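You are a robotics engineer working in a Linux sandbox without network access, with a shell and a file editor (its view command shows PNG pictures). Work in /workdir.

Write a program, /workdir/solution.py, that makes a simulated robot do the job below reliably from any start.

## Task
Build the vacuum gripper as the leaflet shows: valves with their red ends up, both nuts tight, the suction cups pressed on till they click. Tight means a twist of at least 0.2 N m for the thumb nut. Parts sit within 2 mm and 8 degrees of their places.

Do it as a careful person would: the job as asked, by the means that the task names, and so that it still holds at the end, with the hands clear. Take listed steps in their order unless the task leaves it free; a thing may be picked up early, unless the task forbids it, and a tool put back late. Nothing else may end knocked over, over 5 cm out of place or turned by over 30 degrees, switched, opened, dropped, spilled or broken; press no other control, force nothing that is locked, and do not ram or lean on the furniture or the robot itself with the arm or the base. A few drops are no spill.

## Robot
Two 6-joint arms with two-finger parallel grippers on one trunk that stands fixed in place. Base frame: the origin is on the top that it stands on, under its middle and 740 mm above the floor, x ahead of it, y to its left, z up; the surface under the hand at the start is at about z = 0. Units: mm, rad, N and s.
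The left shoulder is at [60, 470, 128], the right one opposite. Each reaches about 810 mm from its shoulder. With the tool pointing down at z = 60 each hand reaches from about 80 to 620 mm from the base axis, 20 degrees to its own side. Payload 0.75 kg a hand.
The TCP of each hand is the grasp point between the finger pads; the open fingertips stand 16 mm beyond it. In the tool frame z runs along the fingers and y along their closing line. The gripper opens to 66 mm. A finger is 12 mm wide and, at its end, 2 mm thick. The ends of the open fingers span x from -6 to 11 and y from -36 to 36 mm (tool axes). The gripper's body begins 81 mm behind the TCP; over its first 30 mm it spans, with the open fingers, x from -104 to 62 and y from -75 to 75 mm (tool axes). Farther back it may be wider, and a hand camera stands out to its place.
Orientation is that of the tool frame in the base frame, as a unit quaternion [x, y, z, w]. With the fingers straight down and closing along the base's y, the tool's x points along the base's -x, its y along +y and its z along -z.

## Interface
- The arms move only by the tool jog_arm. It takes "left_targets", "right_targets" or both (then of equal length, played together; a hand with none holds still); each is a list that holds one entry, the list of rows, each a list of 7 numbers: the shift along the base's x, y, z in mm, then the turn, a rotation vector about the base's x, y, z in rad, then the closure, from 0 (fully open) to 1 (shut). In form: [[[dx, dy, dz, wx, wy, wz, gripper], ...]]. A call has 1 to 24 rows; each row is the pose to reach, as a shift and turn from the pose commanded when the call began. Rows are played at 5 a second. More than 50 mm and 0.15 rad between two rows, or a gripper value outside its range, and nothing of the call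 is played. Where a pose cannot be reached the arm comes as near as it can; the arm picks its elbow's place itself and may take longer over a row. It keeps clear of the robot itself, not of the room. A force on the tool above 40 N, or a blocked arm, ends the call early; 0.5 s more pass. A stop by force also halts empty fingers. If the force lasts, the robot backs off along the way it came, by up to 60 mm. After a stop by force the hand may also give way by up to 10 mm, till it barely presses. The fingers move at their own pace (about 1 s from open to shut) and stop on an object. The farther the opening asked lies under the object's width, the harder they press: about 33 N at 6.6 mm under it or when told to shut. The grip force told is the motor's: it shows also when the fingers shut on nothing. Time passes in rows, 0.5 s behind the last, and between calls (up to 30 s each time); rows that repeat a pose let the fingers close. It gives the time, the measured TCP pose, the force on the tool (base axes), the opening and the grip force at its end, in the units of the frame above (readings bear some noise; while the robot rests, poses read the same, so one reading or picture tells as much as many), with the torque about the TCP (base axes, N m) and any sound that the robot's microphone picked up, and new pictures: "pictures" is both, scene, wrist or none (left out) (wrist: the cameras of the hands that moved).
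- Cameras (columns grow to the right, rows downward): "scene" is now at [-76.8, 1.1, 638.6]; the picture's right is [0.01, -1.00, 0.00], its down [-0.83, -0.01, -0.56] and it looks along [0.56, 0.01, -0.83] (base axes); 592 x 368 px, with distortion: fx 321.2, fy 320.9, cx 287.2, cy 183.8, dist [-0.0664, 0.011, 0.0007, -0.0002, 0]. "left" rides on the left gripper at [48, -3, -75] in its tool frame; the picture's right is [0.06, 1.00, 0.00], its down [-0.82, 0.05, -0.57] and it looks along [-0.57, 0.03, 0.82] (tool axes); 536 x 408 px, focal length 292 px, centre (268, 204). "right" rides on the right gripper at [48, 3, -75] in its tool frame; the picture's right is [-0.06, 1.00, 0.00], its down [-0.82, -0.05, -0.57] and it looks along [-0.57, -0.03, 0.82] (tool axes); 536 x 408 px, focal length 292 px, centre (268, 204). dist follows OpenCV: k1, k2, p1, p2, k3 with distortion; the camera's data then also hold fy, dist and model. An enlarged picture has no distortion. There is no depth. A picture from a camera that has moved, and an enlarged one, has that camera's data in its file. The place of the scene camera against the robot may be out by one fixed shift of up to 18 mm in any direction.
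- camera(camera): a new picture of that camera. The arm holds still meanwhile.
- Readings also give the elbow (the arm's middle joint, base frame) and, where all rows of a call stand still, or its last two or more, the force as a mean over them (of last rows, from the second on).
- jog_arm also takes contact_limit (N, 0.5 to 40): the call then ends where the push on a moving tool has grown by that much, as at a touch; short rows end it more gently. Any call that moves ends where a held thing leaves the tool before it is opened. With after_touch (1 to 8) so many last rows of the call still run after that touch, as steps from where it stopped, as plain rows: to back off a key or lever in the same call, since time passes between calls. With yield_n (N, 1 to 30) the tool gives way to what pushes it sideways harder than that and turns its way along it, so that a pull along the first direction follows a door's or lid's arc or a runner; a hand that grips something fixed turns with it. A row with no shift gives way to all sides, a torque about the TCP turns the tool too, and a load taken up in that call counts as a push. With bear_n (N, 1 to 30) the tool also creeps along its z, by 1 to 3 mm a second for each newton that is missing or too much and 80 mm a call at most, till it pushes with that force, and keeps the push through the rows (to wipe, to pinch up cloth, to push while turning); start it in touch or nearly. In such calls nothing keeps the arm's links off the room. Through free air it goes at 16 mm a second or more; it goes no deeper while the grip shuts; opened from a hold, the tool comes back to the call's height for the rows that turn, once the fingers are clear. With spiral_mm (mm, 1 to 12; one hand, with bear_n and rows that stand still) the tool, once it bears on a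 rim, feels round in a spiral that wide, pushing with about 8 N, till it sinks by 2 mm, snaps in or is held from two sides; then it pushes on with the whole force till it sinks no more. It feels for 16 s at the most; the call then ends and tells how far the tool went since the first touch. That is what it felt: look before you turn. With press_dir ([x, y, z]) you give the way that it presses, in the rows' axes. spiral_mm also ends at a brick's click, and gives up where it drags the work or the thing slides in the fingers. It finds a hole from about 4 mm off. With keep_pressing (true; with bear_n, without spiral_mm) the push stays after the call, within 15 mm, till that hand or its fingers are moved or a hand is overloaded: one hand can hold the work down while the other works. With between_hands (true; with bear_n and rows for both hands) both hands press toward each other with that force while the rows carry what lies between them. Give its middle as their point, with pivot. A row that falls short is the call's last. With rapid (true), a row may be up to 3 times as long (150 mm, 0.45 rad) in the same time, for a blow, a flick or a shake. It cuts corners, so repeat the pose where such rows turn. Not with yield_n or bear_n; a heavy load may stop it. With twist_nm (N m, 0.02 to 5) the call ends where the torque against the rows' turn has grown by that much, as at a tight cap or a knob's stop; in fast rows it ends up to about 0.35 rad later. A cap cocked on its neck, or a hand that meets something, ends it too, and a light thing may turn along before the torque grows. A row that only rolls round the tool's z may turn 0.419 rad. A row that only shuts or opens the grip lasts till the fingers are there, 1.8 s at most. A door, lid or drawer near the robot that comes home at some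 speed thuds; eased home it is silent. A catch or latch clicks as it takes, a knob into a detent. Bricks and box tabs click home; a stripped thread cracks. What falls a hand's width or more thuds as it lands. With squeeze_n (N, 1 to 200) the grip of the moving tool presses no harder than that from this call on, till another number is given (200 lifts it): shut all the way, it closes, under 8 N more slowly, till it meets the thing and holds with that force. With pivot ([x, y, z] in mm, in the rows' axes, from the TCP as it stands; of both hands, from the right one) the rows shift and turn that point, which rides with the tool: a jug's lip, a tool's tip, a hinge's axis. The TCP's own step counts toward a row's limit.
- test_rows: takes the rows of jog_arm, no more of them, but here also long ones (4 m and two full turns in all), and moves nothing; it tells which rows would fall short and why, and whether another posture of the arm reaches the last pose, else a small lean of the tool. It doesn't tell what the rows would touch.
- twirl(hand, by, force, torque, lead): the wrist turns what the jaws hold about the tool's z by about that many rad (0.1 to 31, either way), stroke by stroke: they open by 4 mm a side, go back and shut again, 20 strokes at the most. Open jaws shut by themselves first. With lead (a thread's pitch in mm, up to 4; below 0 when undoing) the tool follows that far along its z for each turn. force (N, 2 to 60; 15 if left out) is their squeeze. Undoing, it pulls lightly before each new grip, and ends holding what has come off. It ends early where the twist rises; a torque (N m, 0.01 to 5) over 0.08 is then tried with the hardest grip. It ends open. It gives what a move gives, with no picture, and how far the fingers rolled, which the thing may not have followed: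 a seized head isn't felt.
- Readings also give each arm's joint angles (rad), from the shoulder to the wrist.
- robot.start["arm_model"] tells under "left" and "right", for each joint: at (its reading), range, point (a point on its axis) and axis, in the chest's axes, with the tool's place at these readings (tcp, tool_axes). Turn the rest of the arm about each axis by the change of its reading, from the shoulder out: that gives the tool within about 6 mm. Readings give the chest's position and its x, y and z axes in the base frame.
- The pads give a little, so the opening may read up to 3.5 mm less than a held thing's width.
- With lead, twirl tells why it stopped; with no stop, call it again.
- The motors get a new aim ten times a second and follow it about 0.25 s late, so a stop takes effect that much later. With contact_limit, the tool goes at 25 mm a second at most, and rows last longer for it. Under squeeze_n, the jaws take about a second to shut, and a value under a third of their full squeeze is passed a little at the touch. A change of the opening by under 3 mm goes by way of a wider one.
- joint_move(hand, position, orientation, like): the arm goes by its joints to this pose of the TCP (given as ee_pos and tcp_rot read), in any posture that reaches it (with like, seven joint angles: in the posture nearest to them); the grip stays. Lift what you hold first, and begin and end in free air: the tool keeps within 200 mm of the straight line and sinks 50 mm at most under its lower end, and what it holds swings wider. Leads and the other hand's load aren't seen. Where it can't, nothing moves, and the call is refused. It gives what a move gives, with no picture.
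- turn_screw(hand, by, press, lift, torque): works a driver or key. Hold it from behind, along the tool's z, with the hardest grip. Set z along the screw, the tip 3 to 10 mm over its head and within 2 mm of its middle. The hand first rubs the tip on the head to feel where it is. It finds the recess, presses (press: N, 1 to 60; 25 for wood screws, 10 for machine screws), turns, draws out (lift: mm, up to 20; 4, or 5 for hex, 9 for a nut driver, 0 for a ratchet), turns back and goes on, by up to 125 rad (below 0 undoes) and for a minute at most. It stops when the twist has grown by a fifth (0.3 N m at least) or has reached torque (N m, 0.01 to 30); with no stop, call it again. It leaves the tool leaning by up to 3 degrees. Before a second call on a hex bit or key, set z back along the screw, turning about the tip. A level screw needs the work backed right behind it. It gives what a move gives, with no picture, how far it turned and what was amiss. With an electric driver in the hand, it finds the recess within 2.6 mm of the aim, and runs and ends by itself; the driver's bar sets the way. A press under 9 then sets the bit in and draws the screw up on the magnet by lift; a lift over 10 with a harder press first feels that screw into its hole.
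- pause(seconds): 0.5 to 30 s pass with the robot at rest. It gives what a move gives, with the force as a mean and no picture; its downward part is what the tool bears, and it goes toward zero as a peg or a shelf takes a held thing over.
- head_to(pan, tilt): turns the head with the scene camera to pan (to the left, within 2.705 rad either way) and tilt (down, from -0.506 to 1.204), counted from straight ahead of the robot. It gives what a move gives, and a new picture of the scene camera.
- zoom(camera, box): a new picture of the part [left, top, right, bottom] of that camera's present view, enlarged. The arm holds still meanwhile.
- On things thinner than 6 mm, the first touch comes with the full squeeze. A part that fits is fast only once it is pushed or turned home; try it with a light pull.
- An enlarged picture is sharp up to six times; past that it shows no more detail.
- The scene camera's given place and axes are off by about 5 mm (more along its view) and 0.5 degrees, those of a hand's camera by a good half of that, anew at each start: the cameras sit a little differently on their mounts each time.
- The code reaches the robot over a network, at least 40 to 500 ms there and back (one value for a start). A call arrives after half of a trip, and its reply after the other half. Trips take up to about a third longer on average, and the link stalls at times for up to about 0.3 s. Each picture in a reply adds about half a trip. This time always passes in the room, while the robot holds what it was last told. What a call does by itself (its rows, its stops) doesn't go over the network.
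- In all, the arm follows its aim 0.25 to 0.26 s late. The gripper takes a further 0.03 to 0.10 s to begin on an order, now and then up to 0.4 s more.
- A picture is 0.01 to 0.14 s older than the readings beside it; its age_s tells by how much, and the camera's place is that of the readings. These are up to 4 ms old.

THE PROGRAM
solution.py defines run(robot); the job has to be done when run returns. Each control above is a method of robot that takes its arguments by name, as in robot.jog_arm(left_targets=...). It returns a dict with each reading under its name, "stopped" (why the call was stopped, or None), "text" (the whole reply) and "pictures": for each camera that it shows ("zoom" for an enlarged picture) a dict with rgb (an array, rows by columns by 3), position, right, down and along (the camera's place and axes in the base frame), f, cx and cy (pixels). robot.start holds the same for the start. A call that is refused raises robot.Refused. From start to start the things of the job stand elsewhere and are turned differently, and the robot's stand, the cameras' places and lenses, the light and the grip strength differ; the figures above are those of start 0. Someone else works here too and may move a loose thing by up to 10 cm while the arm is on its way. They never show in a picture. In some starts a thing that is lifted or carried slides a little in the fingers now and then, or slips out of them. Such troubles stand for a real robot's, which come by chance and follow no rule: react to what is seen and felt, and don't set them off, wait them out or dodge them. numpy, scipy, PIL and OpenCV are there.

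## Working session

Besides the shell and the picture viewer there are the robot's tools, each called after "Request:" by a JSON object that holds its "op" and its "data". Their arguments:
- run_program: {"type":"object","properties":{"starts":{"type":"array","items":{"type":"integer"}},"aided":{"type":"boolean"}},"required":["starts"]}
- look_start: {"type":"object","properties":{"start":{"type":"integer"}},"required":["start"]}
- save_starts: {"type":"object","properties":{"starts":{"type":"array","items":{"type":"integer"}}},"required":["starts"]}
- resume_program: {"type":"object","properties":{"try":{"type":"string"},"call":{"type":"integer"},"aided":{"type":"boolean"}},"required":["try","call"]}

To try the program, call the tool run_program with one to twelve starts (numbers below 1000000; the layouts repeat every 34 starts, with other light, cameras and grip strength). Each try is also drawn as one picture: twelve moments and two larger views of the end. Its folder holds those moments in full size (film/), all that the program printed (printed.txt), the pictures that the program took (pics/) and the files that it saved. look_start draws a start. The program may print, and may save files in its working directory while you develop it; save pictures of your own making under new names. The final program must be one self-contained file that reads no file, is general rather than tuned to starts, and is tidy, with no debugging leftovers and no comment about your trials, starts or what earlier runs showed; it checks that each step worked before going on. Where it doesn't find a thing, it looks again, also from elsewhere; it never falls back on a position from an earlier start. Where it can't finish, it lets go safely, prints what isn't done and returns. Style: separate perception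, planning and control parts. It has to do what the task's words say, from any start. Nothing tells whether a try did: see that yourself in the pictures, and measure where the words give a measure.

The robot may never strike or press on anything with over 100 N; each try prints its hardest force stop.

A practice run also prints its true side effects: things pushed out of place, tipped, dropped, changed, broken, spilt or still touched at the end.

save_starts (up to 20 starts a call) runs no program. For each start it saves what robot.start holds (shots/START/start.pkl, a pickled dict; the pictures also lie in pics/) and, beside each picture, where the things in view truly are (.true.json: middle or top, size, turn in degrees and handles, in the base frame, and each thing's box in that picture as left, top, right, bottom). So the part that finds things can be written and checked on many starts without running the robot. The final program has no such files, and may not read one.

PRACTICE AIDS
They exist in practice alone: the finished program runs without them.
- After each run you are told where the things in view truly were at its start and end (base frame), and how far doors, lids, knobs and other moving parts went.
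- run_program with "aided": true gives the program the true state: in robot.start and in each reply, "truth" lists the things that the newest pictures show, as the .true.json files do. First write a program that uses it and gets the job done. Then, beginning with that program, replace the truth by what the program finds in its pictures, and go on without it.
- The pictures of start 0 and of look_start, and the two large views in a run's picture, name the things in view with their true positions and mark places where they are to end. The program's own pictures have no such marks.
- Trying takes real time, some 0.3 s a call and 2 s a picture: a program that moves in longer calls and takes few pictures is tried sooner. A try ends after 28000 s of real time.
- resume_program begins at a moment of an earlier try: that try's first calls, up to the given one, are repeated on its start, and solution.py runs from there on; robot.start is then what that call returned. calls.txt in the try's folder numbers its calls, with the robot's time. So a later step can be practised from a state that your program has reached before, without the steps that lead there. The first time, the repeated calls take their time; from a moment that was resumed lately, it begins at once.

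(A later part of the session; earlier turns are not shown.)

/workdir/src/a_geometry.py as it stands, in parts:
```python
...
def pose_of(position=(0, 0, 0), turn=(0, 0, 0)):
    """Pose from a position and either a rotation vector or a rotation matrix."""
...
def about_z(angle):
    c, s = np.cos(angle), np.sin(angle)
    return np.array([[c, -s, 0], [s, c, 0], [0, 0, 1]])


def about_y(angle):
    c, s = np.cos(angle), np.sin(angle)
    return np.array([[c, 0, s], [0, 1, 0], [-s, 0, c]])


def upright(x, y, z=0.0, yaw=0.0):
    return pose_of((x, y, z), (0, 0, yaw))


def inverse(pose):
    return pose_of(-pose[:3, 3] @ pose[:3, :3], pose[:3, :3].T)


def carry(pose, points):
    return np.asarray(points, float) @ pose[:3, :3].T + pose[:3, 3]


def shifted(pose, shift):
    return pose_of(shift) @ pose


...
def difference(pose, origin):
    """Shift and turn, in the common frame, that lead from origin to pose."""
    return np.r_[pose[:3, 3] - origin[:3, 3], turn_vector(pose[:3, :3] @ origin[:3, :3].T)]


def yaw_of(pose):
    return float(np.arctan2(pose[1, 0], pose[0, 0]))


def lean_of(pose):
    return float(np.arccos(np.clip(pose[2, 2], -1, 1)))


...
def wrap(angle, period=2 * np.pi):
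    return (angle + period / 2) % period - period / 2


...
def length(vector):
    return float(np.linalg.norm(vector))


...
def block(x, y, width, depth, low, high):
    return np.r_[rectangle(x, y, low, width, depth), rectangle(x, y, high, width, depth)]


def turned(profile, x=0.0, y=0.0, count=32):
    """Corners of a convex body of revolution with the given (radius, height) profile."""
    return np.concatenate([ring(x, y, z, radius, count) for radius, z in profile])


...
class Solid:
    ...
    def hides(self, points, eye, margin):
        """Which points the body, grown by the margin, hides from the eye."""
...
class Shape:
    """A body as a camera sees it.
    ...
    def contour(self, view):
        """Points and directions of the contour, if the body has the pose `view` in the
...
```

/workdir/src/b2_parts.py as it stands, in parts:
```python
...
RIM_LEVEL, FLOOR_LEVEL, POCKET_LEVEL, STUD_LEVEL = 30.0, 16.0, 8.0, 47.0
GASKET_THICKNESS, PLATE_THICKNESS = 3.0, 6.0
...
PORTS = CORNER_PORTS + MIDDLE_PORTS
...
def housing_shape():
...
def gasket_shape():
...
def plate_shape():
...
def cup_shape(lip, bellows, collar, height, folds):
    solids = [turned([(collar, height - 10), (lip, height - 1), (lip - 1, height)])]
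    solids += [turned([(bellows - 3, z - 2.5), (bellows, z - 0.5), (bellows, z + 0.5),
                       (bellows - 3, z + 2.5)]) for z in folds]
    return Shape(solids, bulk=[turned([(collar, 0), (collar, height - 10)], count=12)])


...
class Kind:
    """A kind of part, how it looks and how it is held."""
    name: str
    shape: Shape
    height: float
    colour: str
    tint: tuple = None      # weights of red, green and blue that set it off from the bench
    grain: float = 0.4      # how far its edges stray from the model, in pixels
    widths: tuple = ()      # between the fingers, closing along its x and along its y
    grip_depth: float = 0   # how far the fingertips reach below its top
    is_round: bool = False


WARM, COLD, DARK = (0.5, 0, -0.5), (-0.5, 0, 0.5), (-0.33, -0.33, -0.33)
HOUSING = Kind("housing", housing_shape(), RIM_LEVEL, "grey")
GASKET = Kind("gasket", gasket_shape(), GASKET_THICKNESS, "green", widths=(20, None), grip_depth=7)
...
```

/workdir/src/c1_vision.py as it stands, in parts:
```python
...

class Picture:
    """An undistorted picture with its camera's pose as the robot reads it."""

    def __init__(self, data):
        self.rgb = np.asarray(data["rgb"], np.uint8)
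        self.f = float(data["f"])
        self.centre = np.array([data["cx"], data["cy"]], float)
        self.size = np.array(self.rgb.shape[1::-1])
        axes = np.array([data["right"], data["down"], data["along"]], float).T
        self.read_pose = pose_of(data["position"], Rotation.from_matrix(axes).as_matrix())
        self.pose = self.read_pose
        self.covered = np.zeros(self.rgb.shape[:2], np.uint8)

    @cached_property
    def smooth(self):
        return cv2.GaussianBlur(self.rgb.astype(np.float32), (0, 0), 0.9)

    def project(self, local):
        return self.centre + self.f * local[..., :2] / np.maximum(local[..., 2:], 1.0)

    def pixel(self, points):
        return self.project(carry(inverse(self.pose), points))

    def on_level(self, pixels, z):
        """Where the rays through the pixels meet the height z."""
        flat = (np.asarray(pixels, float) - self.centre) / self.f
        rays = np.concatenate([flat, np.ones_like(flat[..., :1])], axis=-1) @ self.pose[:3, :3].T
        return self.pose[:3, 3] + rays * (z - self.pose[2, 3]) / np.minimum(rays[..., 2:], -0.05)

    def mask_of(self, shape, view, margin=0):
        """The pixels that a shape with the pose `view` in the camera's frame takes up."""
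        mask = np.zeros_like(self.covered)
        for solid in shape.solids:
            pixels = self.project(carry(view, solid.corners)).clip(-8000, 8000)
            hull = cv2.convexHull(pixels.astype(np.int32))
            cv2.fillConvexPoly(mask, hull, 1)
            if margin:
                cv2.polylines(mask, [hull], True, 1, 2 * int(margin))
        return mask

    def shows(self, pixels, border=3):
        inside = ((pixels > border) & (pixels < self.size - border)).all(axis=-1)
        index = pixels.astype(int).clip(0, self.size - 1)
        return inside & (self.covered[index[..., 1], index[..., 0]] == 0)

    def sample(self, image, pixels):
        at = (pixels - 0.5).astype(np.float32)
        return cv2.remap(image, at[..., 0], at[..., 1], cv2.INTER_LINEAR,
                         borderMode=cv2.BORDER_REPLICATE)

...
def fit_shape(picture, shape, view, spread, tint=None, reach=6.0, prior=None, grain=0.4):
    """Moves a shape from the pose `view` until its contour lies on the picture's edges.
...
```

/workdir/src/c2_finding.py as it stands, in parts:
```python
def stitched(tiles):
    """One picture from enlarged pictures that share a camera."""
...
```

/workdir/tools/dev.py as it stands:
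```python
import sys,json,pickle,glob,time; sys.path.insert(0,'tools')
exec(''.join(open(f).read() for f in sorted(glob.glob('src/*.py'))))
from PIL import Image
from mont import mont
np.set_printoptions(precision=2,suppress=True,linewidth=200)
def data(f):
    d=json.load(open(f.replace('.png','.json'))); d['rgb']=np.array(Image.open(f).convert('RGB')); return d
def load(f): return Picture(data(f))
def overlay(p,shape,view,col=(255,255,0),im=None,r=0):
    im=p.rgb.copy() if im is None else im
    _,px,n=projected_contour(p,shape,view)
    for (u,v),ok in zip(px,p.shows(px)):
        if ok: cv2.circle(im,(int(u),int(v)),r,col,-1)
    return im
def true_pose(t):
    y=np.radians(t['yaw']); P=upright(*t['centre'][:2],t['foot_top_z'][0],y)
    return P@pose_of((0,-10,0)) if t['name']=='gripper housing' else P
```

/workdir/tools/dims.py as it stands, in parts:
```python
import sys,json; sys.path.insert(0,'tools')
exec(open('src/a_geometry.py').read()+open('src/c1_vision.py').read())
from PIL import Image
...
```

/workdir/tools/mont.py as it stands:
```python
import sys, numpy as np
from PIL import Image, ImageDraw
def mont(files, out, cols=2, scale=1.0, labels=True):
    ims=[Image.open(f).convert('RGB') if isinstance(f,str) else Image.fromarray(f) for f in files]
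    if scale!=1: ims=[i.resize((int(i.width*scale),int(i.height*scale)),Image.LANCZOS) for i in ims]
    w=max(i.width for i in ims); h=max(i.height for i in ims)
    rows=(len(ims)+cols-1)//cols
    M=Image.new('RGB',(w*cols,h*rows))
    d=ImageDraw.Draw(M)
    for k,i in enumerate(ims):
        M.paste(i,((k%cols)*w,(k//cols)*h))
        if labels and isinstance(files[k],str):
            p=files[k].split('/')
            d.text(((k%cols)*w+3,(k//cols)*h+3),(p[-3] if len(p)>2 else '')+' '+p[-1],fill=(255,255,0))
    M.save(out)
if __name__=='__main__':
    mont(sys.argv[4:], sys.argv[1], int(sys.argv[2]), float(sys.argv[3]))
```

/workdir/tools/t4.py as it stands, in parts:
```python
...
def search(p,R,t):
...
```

View /workdir/v/a.png

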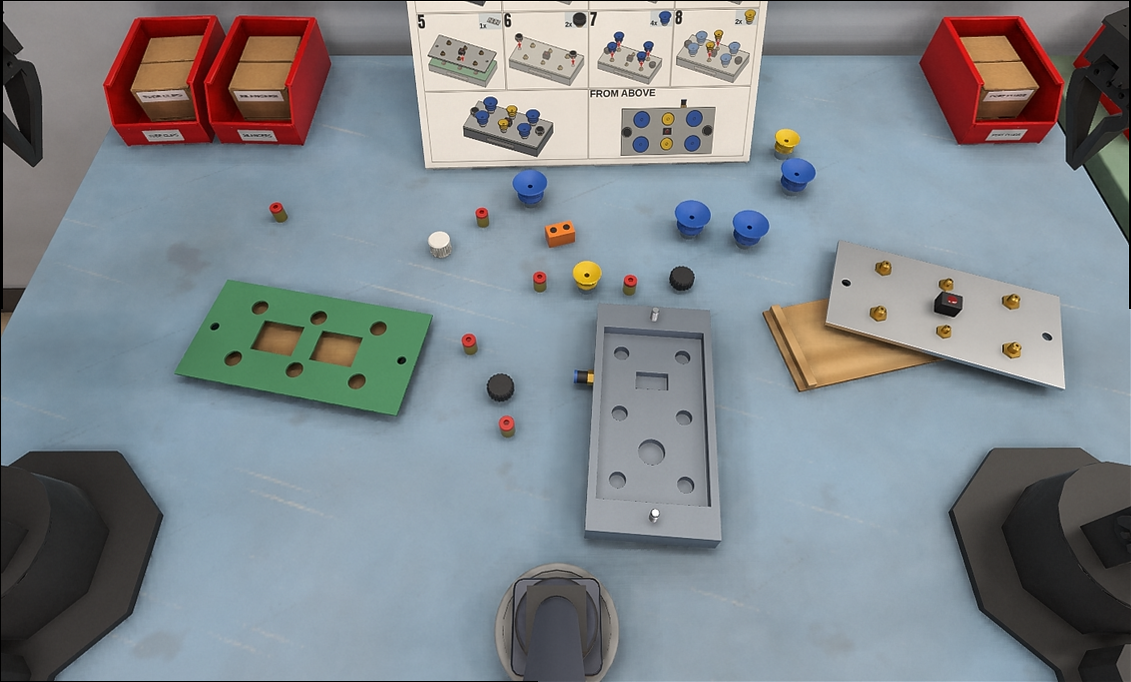

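View /workdir/v/b.png

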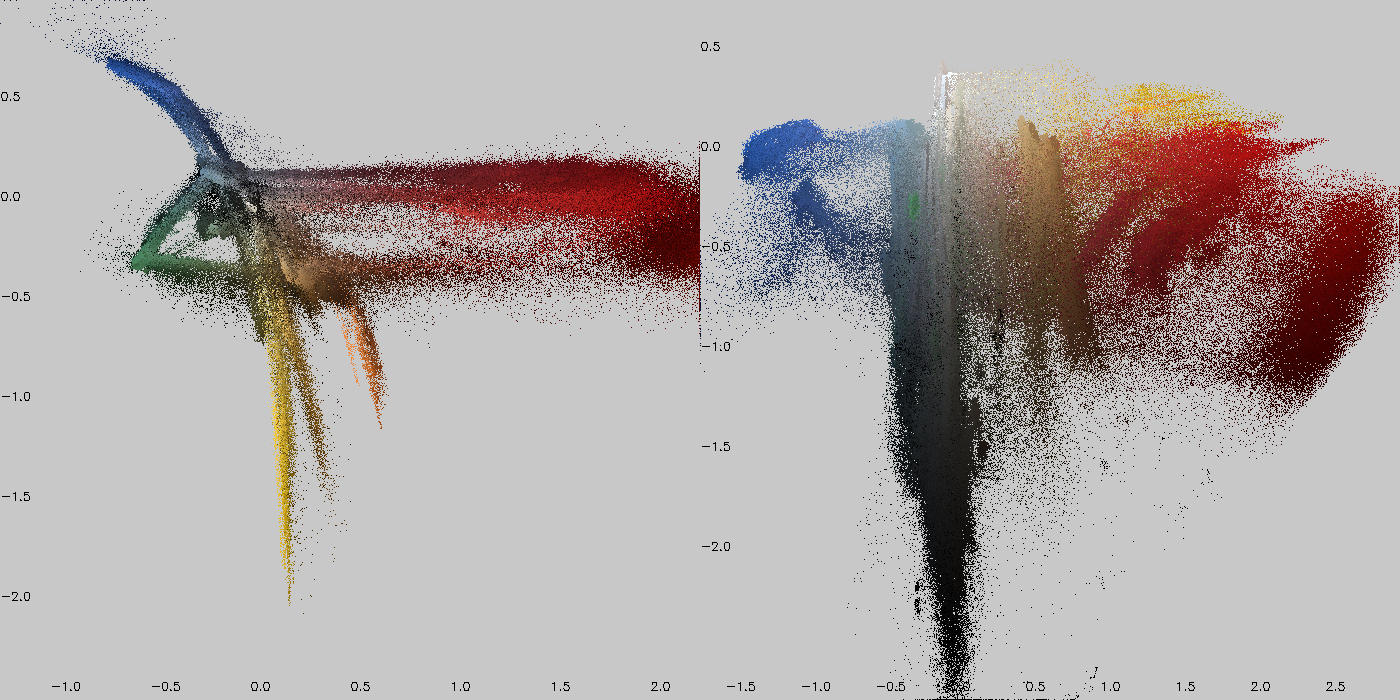

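```bash
cd /workdir; python - <<'E'
s=open('src/c1_vision.py').read()
s=s.replace('''class Picture:
''','''BENCH_COLOUR = np.float32([115, 138, 156])

# Tests on the logarithms of red over green, blue over green, and brightness over the bench's.
COLOURS = {
    "red": lambda r, b, v: (r > 0.45) & (b > -0.5),
    "red or olive": lambda r, b, v: ((r > 0.3) & (b > -0.5)) | (
        (r > -0.15) & (r < 0.16) & (b < -0.15) & (b > -1.1) & (v < -0.2)),
    "orange": lambda r, b, v: (r > 0.36) & (b < -0.45) & (r < 0.8),
    "yellow": lambda r, b, v: (r < 0.4) & (b < -0.65),
    "green": lambda r, b, v: (r < -0.35) & (b < -0.12),
    "blue": lambda r, b, v: (r < -0.3) & (b > 0.33),
    "wood": lambda r, b, v: (r > 0.12) & (r < 0.4) & (b < -0.2) & (b > -0.65),
    "pale": lambda r, b, v: (r - b > -0.17) & (r - b < 0.25) & (v > -0.6),
    "white": lambda r, b, v: (r - b > -0.17) & (r - b < 0.25) & (v > 0.03),
    "black": lambda r, b, v: (v < -0.8) & (abs(r) < 0.35) & (abs(b) < 0.3),
    "bench": lambda r, b, v: (abs(r + 0.19) < 0.11) & (abs(b - 0.13) < 0.1) & (v > -0.6),
}


class Picture:
''')
s=s.replace('''    def project(self, local):''','''    @cached_property
    def shades(self):
        """What the colour tests take, with the camera's cast taken out against the bench."""
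        some = self.smooth[::4, ::4].reshape(-1, 3)
        blueness = some[:, 2] / (some[:, 0] + 1)
        bench = some[(blueness > 1.17) & (blueness < 1.7) & (some[:, 1] > 75)]
        gain = BENCH_COLOUR / np.median(bench, axis=0) if len(bench) > 0.1 * len(some) else 1
        red, green, blue = cv2.split(np.log(self.smooth * np.float32(gain) + 4))
        return red - green, blue - green, np.maximum(np.maximum(red, green), blue) - np.log(160)

    def colour(self, name):
        return COLOURS[name](*self.shades).astype(np.uint8)

    def view_of(self, pose):
        return inverse(self.pose) @ pose

    def cover(self, shape, pose, margin=2):
        """Leaves out of all later searches what the shape hides."""
        self.covered = self.covered | self.mask_of(shape, self.view_of(pose), margin)

    def project(self, local):''')
open('src/c1_vision.py','w').write(s)
s=open('src/b2_parts.py').read()
s=s.replace('''    colour: str
''','''    colour: str = None
    marker: str = None      # a colour that some of it must show
''')
i=s.index('HOUSING = Kind')
s=s[:i]+'''HOUSING = Kind("housing", housing_shape(), RIM_LEVEL)
GASKET = Kind("gasket", gasket_shape(), GASKET_THICKNESS, "green", widths=(20,), grip_depth=7)
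PLATE = Kind("cup plate", plate_shape(), 24, "yellow", widths=(22, 18), grip_depth=14)
EJECTOR = Kind("ejector", Shape([block(0, 0, 18, 32, 0, 22)]), 22, "orange", tint=WARM,
               widths=(18, 32), grip_depth=10)
FILTER = Kind("filter", Shape([turned([(11.4, 0), (12.4, 1), (12.4, 20.3), (10.7, 22)])]),
              22, "pale", "white", (1, 0, -0.8), widths=(24.8,), grip_depth=10, is_round=True)
VALVE = Kind("valve", Shape([turned([(6, 0), (7.4, 1.4), (7.4, 21.6), (7, 22)])]),
             22, "red or olive", "red", WARM, widths=(14.8,), grip_depth=10, is_round=True)
NUT = Kind("thumb nut", Shape([turned([(12.5, 8), (13.5, 9), (13.5, 18.5), (12, 20)])],
                              bulk=[turned([(8.5, 0), (8.5, 8)], count=12)]),
           20, "black", tint=DARK, grain=1.5, widths=(27,), grip_depth=12, is_round=True)
LARGE_CUP = Kind("large cup", cup_shape(20.9, 15.9, 10, 36, (15.5, 23.5)),
                 36, "blue", tint=COLD, widths=(41.8,), grip_depth=10, is_round=True)
SMALL_CUP = Kind("small cup", cup_shape(15.8, 12, 8, 32, (15, 21.6)),
                 32, "yellow", tint=WARM, widths=(31.6,), grip_depth=10, is_round=True)
SMALL_PARTS = {EJECTOR: 1, FILTER: 1, VALVE: 6, NUT: 2, LARGE_CUP: 4, SMALL_CUP: 2}
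'''
open('src/b2_parts.py','w').write(s)
E
cat >> src/c2_finding.py <<'E'


@dataclass(eq=False)
class Part:
    """A part, where it was last seen and how surely."""
    kind: Kind
    pose: np.ndarray
    score: float = 1.0

    @property
    def middle(self):
        return carry(self.pose, (0, 0, self.kind.height / 2))


def edge_maps(image, shown):
    """For eight directions, how clearly an edge runs across each near each pixel."""
    gradients = [cv2.Sobel(np.log(image + 10), cv2.CV_32F, *order) / 8 for order in ((1, 0), (0, 1))]
    maps = []
    for angle in np.arange(8) * np.pi / 8:
        c, s = float(np.cos(angle)), float(np.sin(angle))
        across = np.linalg.norm(gradients[0] * c + gradients[1] * s, axis=2)
        along = np.linalg.norm(gradients[1] * c - gradients[0] * s, axis=2)
        edges = np.clip((across - along) / 0.05, 0, 1) * shown
        edges = cv2.GaussianBlur(cv2.dilate(edges, np.ones((2, 2))), (0, 0), 1.0)
        maps.append(edges - cv2.blur(edges, (15, 15)))
    return maps


def search_large(picture, kind, poses, extent, cell):
    """Slides each of the poses, which share a place, over a view from above by up to `extent`
    along x and y. Gives the poses at which edges and colour agree best with the kind."""
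    level = carry(poses[0], (0, 0, min(kind.height, 10) if kind is not HOUSING else 23))[2]
    middle, slide, rim = poses[0][:2, 3], (np.array(extent) / cell).astype(int), int(150 / cell)
    x, y = (middle[i] + cell * np.arange(-slide[i] - rim, slide[i] + rim + 1) for i in (0, 1))
    pixels = picture.pixel(np.dstack([*np.meshgrid(x, y), np.full((len(y), len(x)), level)]))
    shown = cv2.erode(picture.shows(pixels).astype(np.float32), np.ones((3, 3)))
    blur = 0.4 * cell * picture.f / length(picture.pose[:3, 3] - poses[0][:3, 3])
    maps = edge_maps(picture.sample(cv2.GaussianBlur(picture.smooth, (0, 0), blur), pixels), shown)
    spots = np.array([(*port, 12) for port in PORTS] if kind is PLATE else
                     [(x, y, 3) for x in (-100, 0, 100) for y in (-50, 50)])
    if kind.colour:
        colour = shown * picture.sample(picture.colour(kind.colour).astype(np.float32), pixels)
        maps.append(10 * (cv2.blur(colour, (5, 5)) - (kind is PLATE) * cv2.blur(colour, (17, 17))))

    def flat(points):
        return (picture.on_level(picture.pixel(points), level)[:, :2] - middle) / cell + rim

    found = []
    for pose in poses:
        points, tangents = (column[::3] for column in kind.shape.contour(picture.view_of(pose)))
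        places = flat(carry(pose, points))
        run = flat(carry(pose, points + tangents)) - places
        channels = np.round(np.arctan2(run[:, 0], -run[:, 1]) / (np.pi / 8)) % 8
        marks = np.c_[channels, places]
        if kind.colour:
            marks = np.r_[marks, np.c_[np.full(len(spots), 8), flat(carry(pose, spots))]]
        score = np.zeros(2 * slide[::-1] + 1, np.float32)
        for channel, column, row in np.round(marks).astype(int).clip(0, 2 * rim):
            score += maps[channel][row:row + score.shape[0], column:column + score.shape[1]]
        _, best, _, place = cv2.minMaxLoc(score)
        found.append((best, shifted(pose, (*(cell * (place - slide)), 0))))
    return [pose for _, pose in sorted(found, key=lambda entry: -entry[0])]


LOOSE = np.array([10, 10, 10, 0.08, 0.08, 0.08])


def find_large(picture, kind, poses, extent, cell=2.5, spread=LOOSE):
    """The best fit of the housing, gasket or plate among the results of a search."""
    reach = 4.5 * picture.f / length(picture.pose[:3, 3] - poses[0][:3, 3])
    fits = [fit_shape(picture, kind.shape, picture.view_of(pose), spread, reach=max(reach, 4))
            for pose in search_large(picture, kind, poses, extent, cell)[:4]]
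    return max(fits, key=lambda fit: fit.matched)


def find_anywhere(picture, kind):
    """Looks for the housing, gasket or plate all over the bench, then again where it is."""
    height, turn = (0, 2 * np.pi) if kind is HOUSING else (12, np.pi)
    side = {HOUSING: 0, GASKET: 250, PLATE: -250}[kind]
    poses = [upright(280, side, height, yaw) for yaw in np.arange(0, turn, 0.06)]
    rough = search_large(picture, kind, poses, (280, 450), 3.5)[0]
    return find_near(picture, kind, rough, 15, flips=(0, np.pi) if kind is HOUSING else (0,),
                     leans=(0, -0.09, 0.09) if kind is PLATE else (0,))


def find_near(picture, kind, pose, extent, flips=(0,), leans=(0,), spread=LOOSE):
    poses = [pose @ pose_of(turn=about_z(flip + yaw) @ about_y(lean))
             for flip in flips for yaw in np.linspace(-0.09, 0.09, 7) for lean in leans]
    return find_large(picture, kind, poses, (extent, extent), spread=spread)


def is_sure(fit, least=60):
    return fit.matched >= least and fit.share > 0.5


def stencil(picture, kind, pose):
    """A small part's silhouette in a picture of its own, and where its middle lies in that."""
    middle = picture.pixel(carry(pose, (0, 0, kind.height / 2)))
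    outlines = [picture.pixel(carry(pose, solid.corners)) - middle for solid in kind.shape.outlined]
    half = int(min(1.3 * max(abs(outline).max() for outline in outlines), 300)) + 3
    inside = np.zeros((2 * half + 1, 2 * half + 1), np.uint8)
    for outline in outlines:
        hull = cv2.convexHull((16 * (0.97 * outline + half)).astype(np.int32))
        cv2.fillConvexPoly(inside, hull, 1, shift=4)
    return inside, half


def window(image, middle, half, border=0):
    """The square of the image around a pixel, filled with `border` beyond the image."""
    move = np.float32([[1, 0, half - int(middle[0])], [0, 1, half - int(middle[1])]])
    return cv2.warpAffine(image, move, (2 * half + 1,) * 2, flags=cv2.INTER_NEAREST,
                          borderValue=border)


def resting_poses(kind):
    yaws = [0] if kind.is_round else np.arange(0, np.pi, np.pi / 12)
    return [upright(0, 0, 0, yaw) for yaw in yaws]


def best_silhouette(picture, kind, mask, covered, pixel, slide, level):
    """The resting pose near a pixel whose silhouette best fills the mask, as a Part."""
    best = Part(kind, np.eye(4), -1.0)
    for rest in resting_poses(kind):
        middle = carry(rest, (0, 0, kind.height / 2))
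        pose = shifted(rest, picture.on_level(pixel, level + middle[2]) - middle)
        inside, half = stencil(picture, kind, pose)
        around = cv2.dilate(inside, np.ones((half // 5 * 2 + 3,) * 2)) - inside
        seen = 1 - window(covered, pixel, half + slide, 1).astype(np.float32)
        filled = window(mask, pixel, half + slide) * seen
        within, beside, visible = (
            cv2.matchTemplate(image, template.astype(np.float32), cv2.TM_CCORR)
            for image, template in ((filled, inside), (filled, around), (seen, inside)))
        score = within / np.maximum(visible, 0.75 * inside.sum()) - 0.6 * beside / around.sum()
        _, value, _, place = cv2.minMaxLoc(score)
        if value > best.score:
            spot = picture.on_level(np.floor(pixel) + 0.5 + place - slide, level + middle[2])
            best = Part(kind, shifted(rest, spot - middle), value)
    return best


def find_small(picture, kind, level=0.0):
    """All parts of a kind that rest on the given level in the picture, the clearest first."""
    mask = cv2.morphologyEx(picture.colour(kind.colour), cv2.MORPH_CLOSE, np.ones((3, 3)))
    mask = cv2.morphologyEx(mask, cv2.MORPH_OPEN, np.ones((3, 3)))
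    marker = picture.colour(kind.marker or kind.colour)
    covered = picture.covered.copy()
    _, _, blobs, centres = cv2.connectedComponentsWithStats(mask & (1 - covered))
    found = []
    for (_, _, width, height, area), pixel in zip(blobs[1:], centres[1:] + 0.5):
        spot = picture.on_level(pixel, level)
        expected = (kind.widths[0] * picture.f / length(spot - picture.pose[:3, 3])) ** 2
        if not 0.3 * expected < area < 8 * expected or not -100 < spot[0] < 750:
            continue
        for _ in range(1 + int(area / expected / 0.9)):
            part = best_silhouette(picture, kind, mask, covered, pixel, max(width, height) // 2,
                                   level)
            taken = picture.mask_of(kind.shape, picture.view_of(part.pose), 1)
            if part.score < 0.45 or (marker & taken).sum() < 0.08 * taken.sum():
                break
            found.append(part)
            covered |= taken
    return sorted(found, key=lambda part: -part.score)


def blobs_of(picture, colour, closing):
    """The convex outlines, in pixels, of the regions of a colour, the largest first."""
    mask = picture.colour(colour) & (1 - picture.covered)
    mask = cv2.morphologyEx(mask, cv2.MORPH_OPEN, np.ones((3, 3)))
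    mask = cv2.morphologyEx(mask, cv2.MORPH_CLOSE, np.ones((closing, closing)))
    outlines, _ = cv2.findContours(mask, cv2.RETR_EXTERNAL, cv2.CHAIN_APPROX_SIMPLE)
    outlines = sorted(outlines, key=cv2.contourArea, reverse=True)
    return [cv2.convexHull(outline)[:, 0] + 0.5 for outline in outlines if len(outline) > 3]


def find_prisms(picture, colour, height, least_area):
    """Upright bodies of a colour and height, such as bins and stands."""
    prisms = []
    for outline in blobs_of(picture, colour, 5):
        foot, top = (picture.on_level(outline, z)[:, :2].astype(np.float32) for z in (0, height))
        area, corners = cv2.intersectConvexConvex(foot, top)
        if least_area < area < 60000 and corners[:, 0, 0].min() > -50:
            corners = cv2.approxPolyDP(corners, 2.0, True)[:, 0]
            prisms.append(Shape(bulk=[[(x, y, z) for x, y in corners for z in (0, height)]]))
    return prisms


LEAFLET_LEAN, LEAFLET_HEIGHT, WALL_GAP, BIN_HEIGHT, STAND_HEIGHT = 0.2, 300.0, 150.0, 75.0, 14.0


def find_leaflet(picture):
    """The leaflet that leans at the back of the bench, and the wall behind it."""
    for outline in blobs_of(picture, "white", 9)[:3]:
        foot = picture.on_level(outline, 0)
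        sides = np.roll(foot, -1, axis=0) - foot
        if foot[:, 0].min() < 400 or np.ptp(foot[:, 1]) < 250:
            continue
        front = foot[foot[:, 0] < foot[:, 0].min() + 100]
        ends = front[[np.argmin(front[:, 0] + sign * front[:, 1]) for sign in (1, -1)]]
        across = ends[1] - ends[0]
        frame = upright(*ends.mean(axis=0), np.arctan2(-across[0], across[1]))
        sheet = pose_of(turn=about_y(LEAFLET_LEAN))
        return [Shape(bulk=[carry(frame @ sheet, block(5, 0, 10, length(across), 0, LEAFLET_HEIGHT))]),
                Shape(bulk=[carry(frame, block(WALL_GAP + 25, 0, 50, 1500, 0, 800))])]
    return []
E
cat > /tmp/k.py <<'E'
exec(open('tools/dev.py').read())
ims=[]
for s in (1,2,6,7,9,12):
    d=pickle.load(open(f'runs/007_start{s}/rec.pkl','rb')); p=stitched([Picture(x) for x in d['pics'][1:5]]); im=p.rgb.copy()
    T={t['name']:t for t in d['truth']}; t0=time.time(); big={}
    for k,n in((GASKET,'fiber gasket'),(PLATE,'cup plate'),(HOUSING,'gripper housing')):
        f=find_anywhere(p,k); overlay(p,k.shape,f.view,im=im); big[k]=f; p.cover(k.shape,p.pose@f.view,3)
    H=true_pose(T['gripper housing']); p.pose=H@inverse(big[HOUSING].view); print(s,'cam',difference(p.pose,p.read_pose)*[1,1,1,57,57,57],'t',round(time.time()-t0,1))
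    for k,n in((GASKET,'fiber gasket'),(PLATE,'cup plate'),(HOUSING,'gripper housing')):
        f=big[k]; P=p.pose@f.view; print('  ',n,f.matched,f.visible,(P[:3,3]-true_pose(T[n])[:3,3]),np.degrees([wrap(yaw_of(P)-np.radians(T[n]['yaw']),np.pi),lean_of(P)]),T[n]['tilt'])
    F=find_leaflet(p)+find_prisms(p,'red',BIN_HEIGHT,2500)
    for sh in F[:1]+F[2:]: p.cover(sh,np.eye(4),1)
    F+=find_prisms(p,'wood',STAND_HEIGHT,1500)
    for sh in F:
        c=p.pixel(sh.solids[0].corners); cv2.polylines(im,[cv2.convexHull(c.astype(np.int32))],True,(255,0,255))
    for k in SMALL_PARTS:
        L=find_small(p,k); tr=np.array([t['centre'] for t in d['truth'] if k.name.split()[0] in t['name']] or [[0,0,0]])
        print('  ',k.name,[(round(x.score,2),int(np.linalg.norm(tr-x.middle,axis=1).min())) for x in L])
        for x in L: overlay(p,k.shape,p.view_of(x.pose),(0,255,0),im)
    print('   t',round(time.time()-t0,1)); ims.append(im)
mont(ims,'v/a.png',2,.8)
E
python /tmp/k.py
```

```text
1 cam [-6.74  1.13 -3.22  0.02  0.51 -0.02] t 1.8
   fiber gasket 463 480 [ 0.5   0.5  -1.15] [-0.47  0.16] 0
   cup plate 404 426 [-0.18  0.59  0.64] [-0.46  0.15] 0
   gripper housing 751 793 [0. 0. 0.] [0. 0.] 0
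   ejector [(0.76, 0)]
   filter [(0.94, 1)]
   valve [(0.91, 0), (0.9, 525), (0.9, 1), (0.89, 0), (0.88, 1), (0.86, 0), (0.86, 0), (0.82, 339), (0.8, 562), (0.77, 665), (0.65, 661), (0.63, 383)]
   thumb nut [(0.94, 3), (0.94, 0), (0.87, 658)]
   large cup [(0.98, 187), (0.98, 1), (0.97, 0), (0.97, 0)]
   small cup [(0.88, 664), (0.88, 622)]
   t 2.1
2 cam [12.3  -0.93  0.28 -0.09  0.41 -0.19] t 1.7
   fiber gasket 474 480 [ 1.2  -0.5  -0.63] [-0.81  0.44] 0
   cup plate 407 417 [ 0.68  0.31 10.51] [-0.57  4.62] 5
   gripper housing 698 794 [ 0. -0.  0.] [0. 0.] 0
   ejector [(0.58, 2)]
   filter [(0.8, 3)]
   valve [(0.89, 648), (0.85, 306), (0.84, 1), (0.83, 1), (0.83, 2), (0.83, 684), (0.82, 1), (0.81, 2), (0.79, 1), (0.68, 342)]
   thumb nut [(0.93, 3), (0.93, 2), (0.81, 503), (0.81, 532), (0.8, 558), (0.79, 584), (0.6, 454), (0.47, 698)]
   large cup [(0.98, 1), (0.97, 0), (0.97, 1), (0.97, 114)]
   small cup [(0.88, 459), (0.81, 712)]
   t 1.8
6 cam [ 8.69 -5.67  0.31 -0.32  0.3   0.11] t 1.6
   fiber gasket 471 480 [-1.32  0.99 -0.72] [0.36 0.19] 0
   cup plate 423 427 [0.11 0.39 1.33] [0.01 0.3 ] 0
   gripper housing 777 789 [0. 0. 0.] [0. 0.] 0
   ejector [(0.67, 1)]
   filter [(0.96, 2)]
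   valve [(0.9, 545), (0.87, 1), (0.86, 1), (0.85, 1), (0.84, 1), (0.83, 2), (0.83, 0), (0.83, 587), (0.76, 379), (0.71, 752), (0.57, 420)]
   thumb nut [(0.96, 3), (0.95, 3), (0.8, 686), (0.78, 649), (0.72, 718), (0.66, 701), (0.66, 733), (0.65, 691), (0.57, 394), (0.51, 400), (0.51, 416), (0.47, 437), (0.46, 387)]
   large cup [(0.98, 67), (0.97, 1), (0.97, 1), (0.97, 2)]
   small cup [(0.94, 353), (0.85, 627)]
   t 1.8
7 cam [10.77 -4.78 -7.95  0.11  0.01 -0.36] t 1.7
   fiber gasket 468 480 [ 1.03  0.61 -0.33] [-0.12  0.33] 0
   cup plate 425 434 [ 1.16 -0.06 10.61] [-0.59  5.77] 6
   gripper housing 785 795 [-0.  0.  0.] [0. 0.] 0
   ejector [(0.75, 4)]
   filter [(0.95, 1)]
   valve [(0.89, 693), (0.89, 1), (0.88, 1), (0.88, 1), (0.88, 0), (0.87, 1), (0.87, 1), (0.85, 731), (0.83, 373), (0.64, 413), (0.46, 809)]
   thumb nut [(0.95, 1), (0.94, 3), (0.87, 547), (0.74, 151), (0.66, 135), (0.64, 167), (0.58, 154), (0.53, 187), (0.48, 131)]
   large cup [(0.98, 0), (0.98, 1), (0.98, 0), (0.97, 132)]
   small cup [(0.87, 584), (0.87, 664)]
   t 1.9
9 cam [13.41 -6.38 -3.85  0.27  0.53 -0.75] t 1.7
   fiber gasket 473 480 [2.36 0.19 3.97] [-0.85  0.46] 0
   cup plate 417 427 [-2.34 -1.68 -3.05] [-0.19  0.6 ] 0
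   gripper housing 832 861 [ 0. -0.  0.] [0. 0.] 0
   ejector [(0.75, 2)]
   filter [(0.86, 5)]
   valve [(0.89, 606), (0.89, 7), (0.89, 2), (0.86, 2), (0.86, 271), (0.85, 2), (0.85, 0), (0.84, 3), (0.77, 648), (0.67, 314), (0.56, 727)]
   thumb nut [(0.95, 2), (0.92, 1), (0.74, 566), (0.68, 215), (0.59, 234), (0.55, 201), (0.51, 372), (0.49, 224), (0.46, 249)]
   large cup [(0.98, 3), (0.97, 2), (0.97, 2), (0.97, 108)]
   small cup [(0.91, 361), (0.83, 641)]
   t 1.9
12 cam [-9.92  1.6   3.49 -0.14  0.13  0.43] t 1.7
   fiber gasket 471 480 [-1.39  0.86 -0.07] [0.36 0.2 ] 0
   cup plate 414 419 [ 2.07 -1.81  7.15] [0.49 4.35] 4
   gripper housing 777 790 [0. 0. 0.] [0. 0.] 0
   ejector [(0.77, 1)]
   filter [(0.95, 1)]
   valve [(0.9, 750), (0.9, 1), (0.88, 1), (0.88, 1), (0.87, 1), (0.87, 786), (0.87, 2), (0.86, 3), (0.78, 286), (0.6, 321)]
   thumb nut [(0.92, 4), (0.82, 520), (0.77, 544), (0.67, 192), (0.54, 213), (0.52, 7), (0.46, 179)]
   large cup [(0.98, 137), (0.97, 1), (0.97, 0), (0.97, 1)]
   small cup [(0.89, 659), (0.89, 550)]
   t 1.8
```

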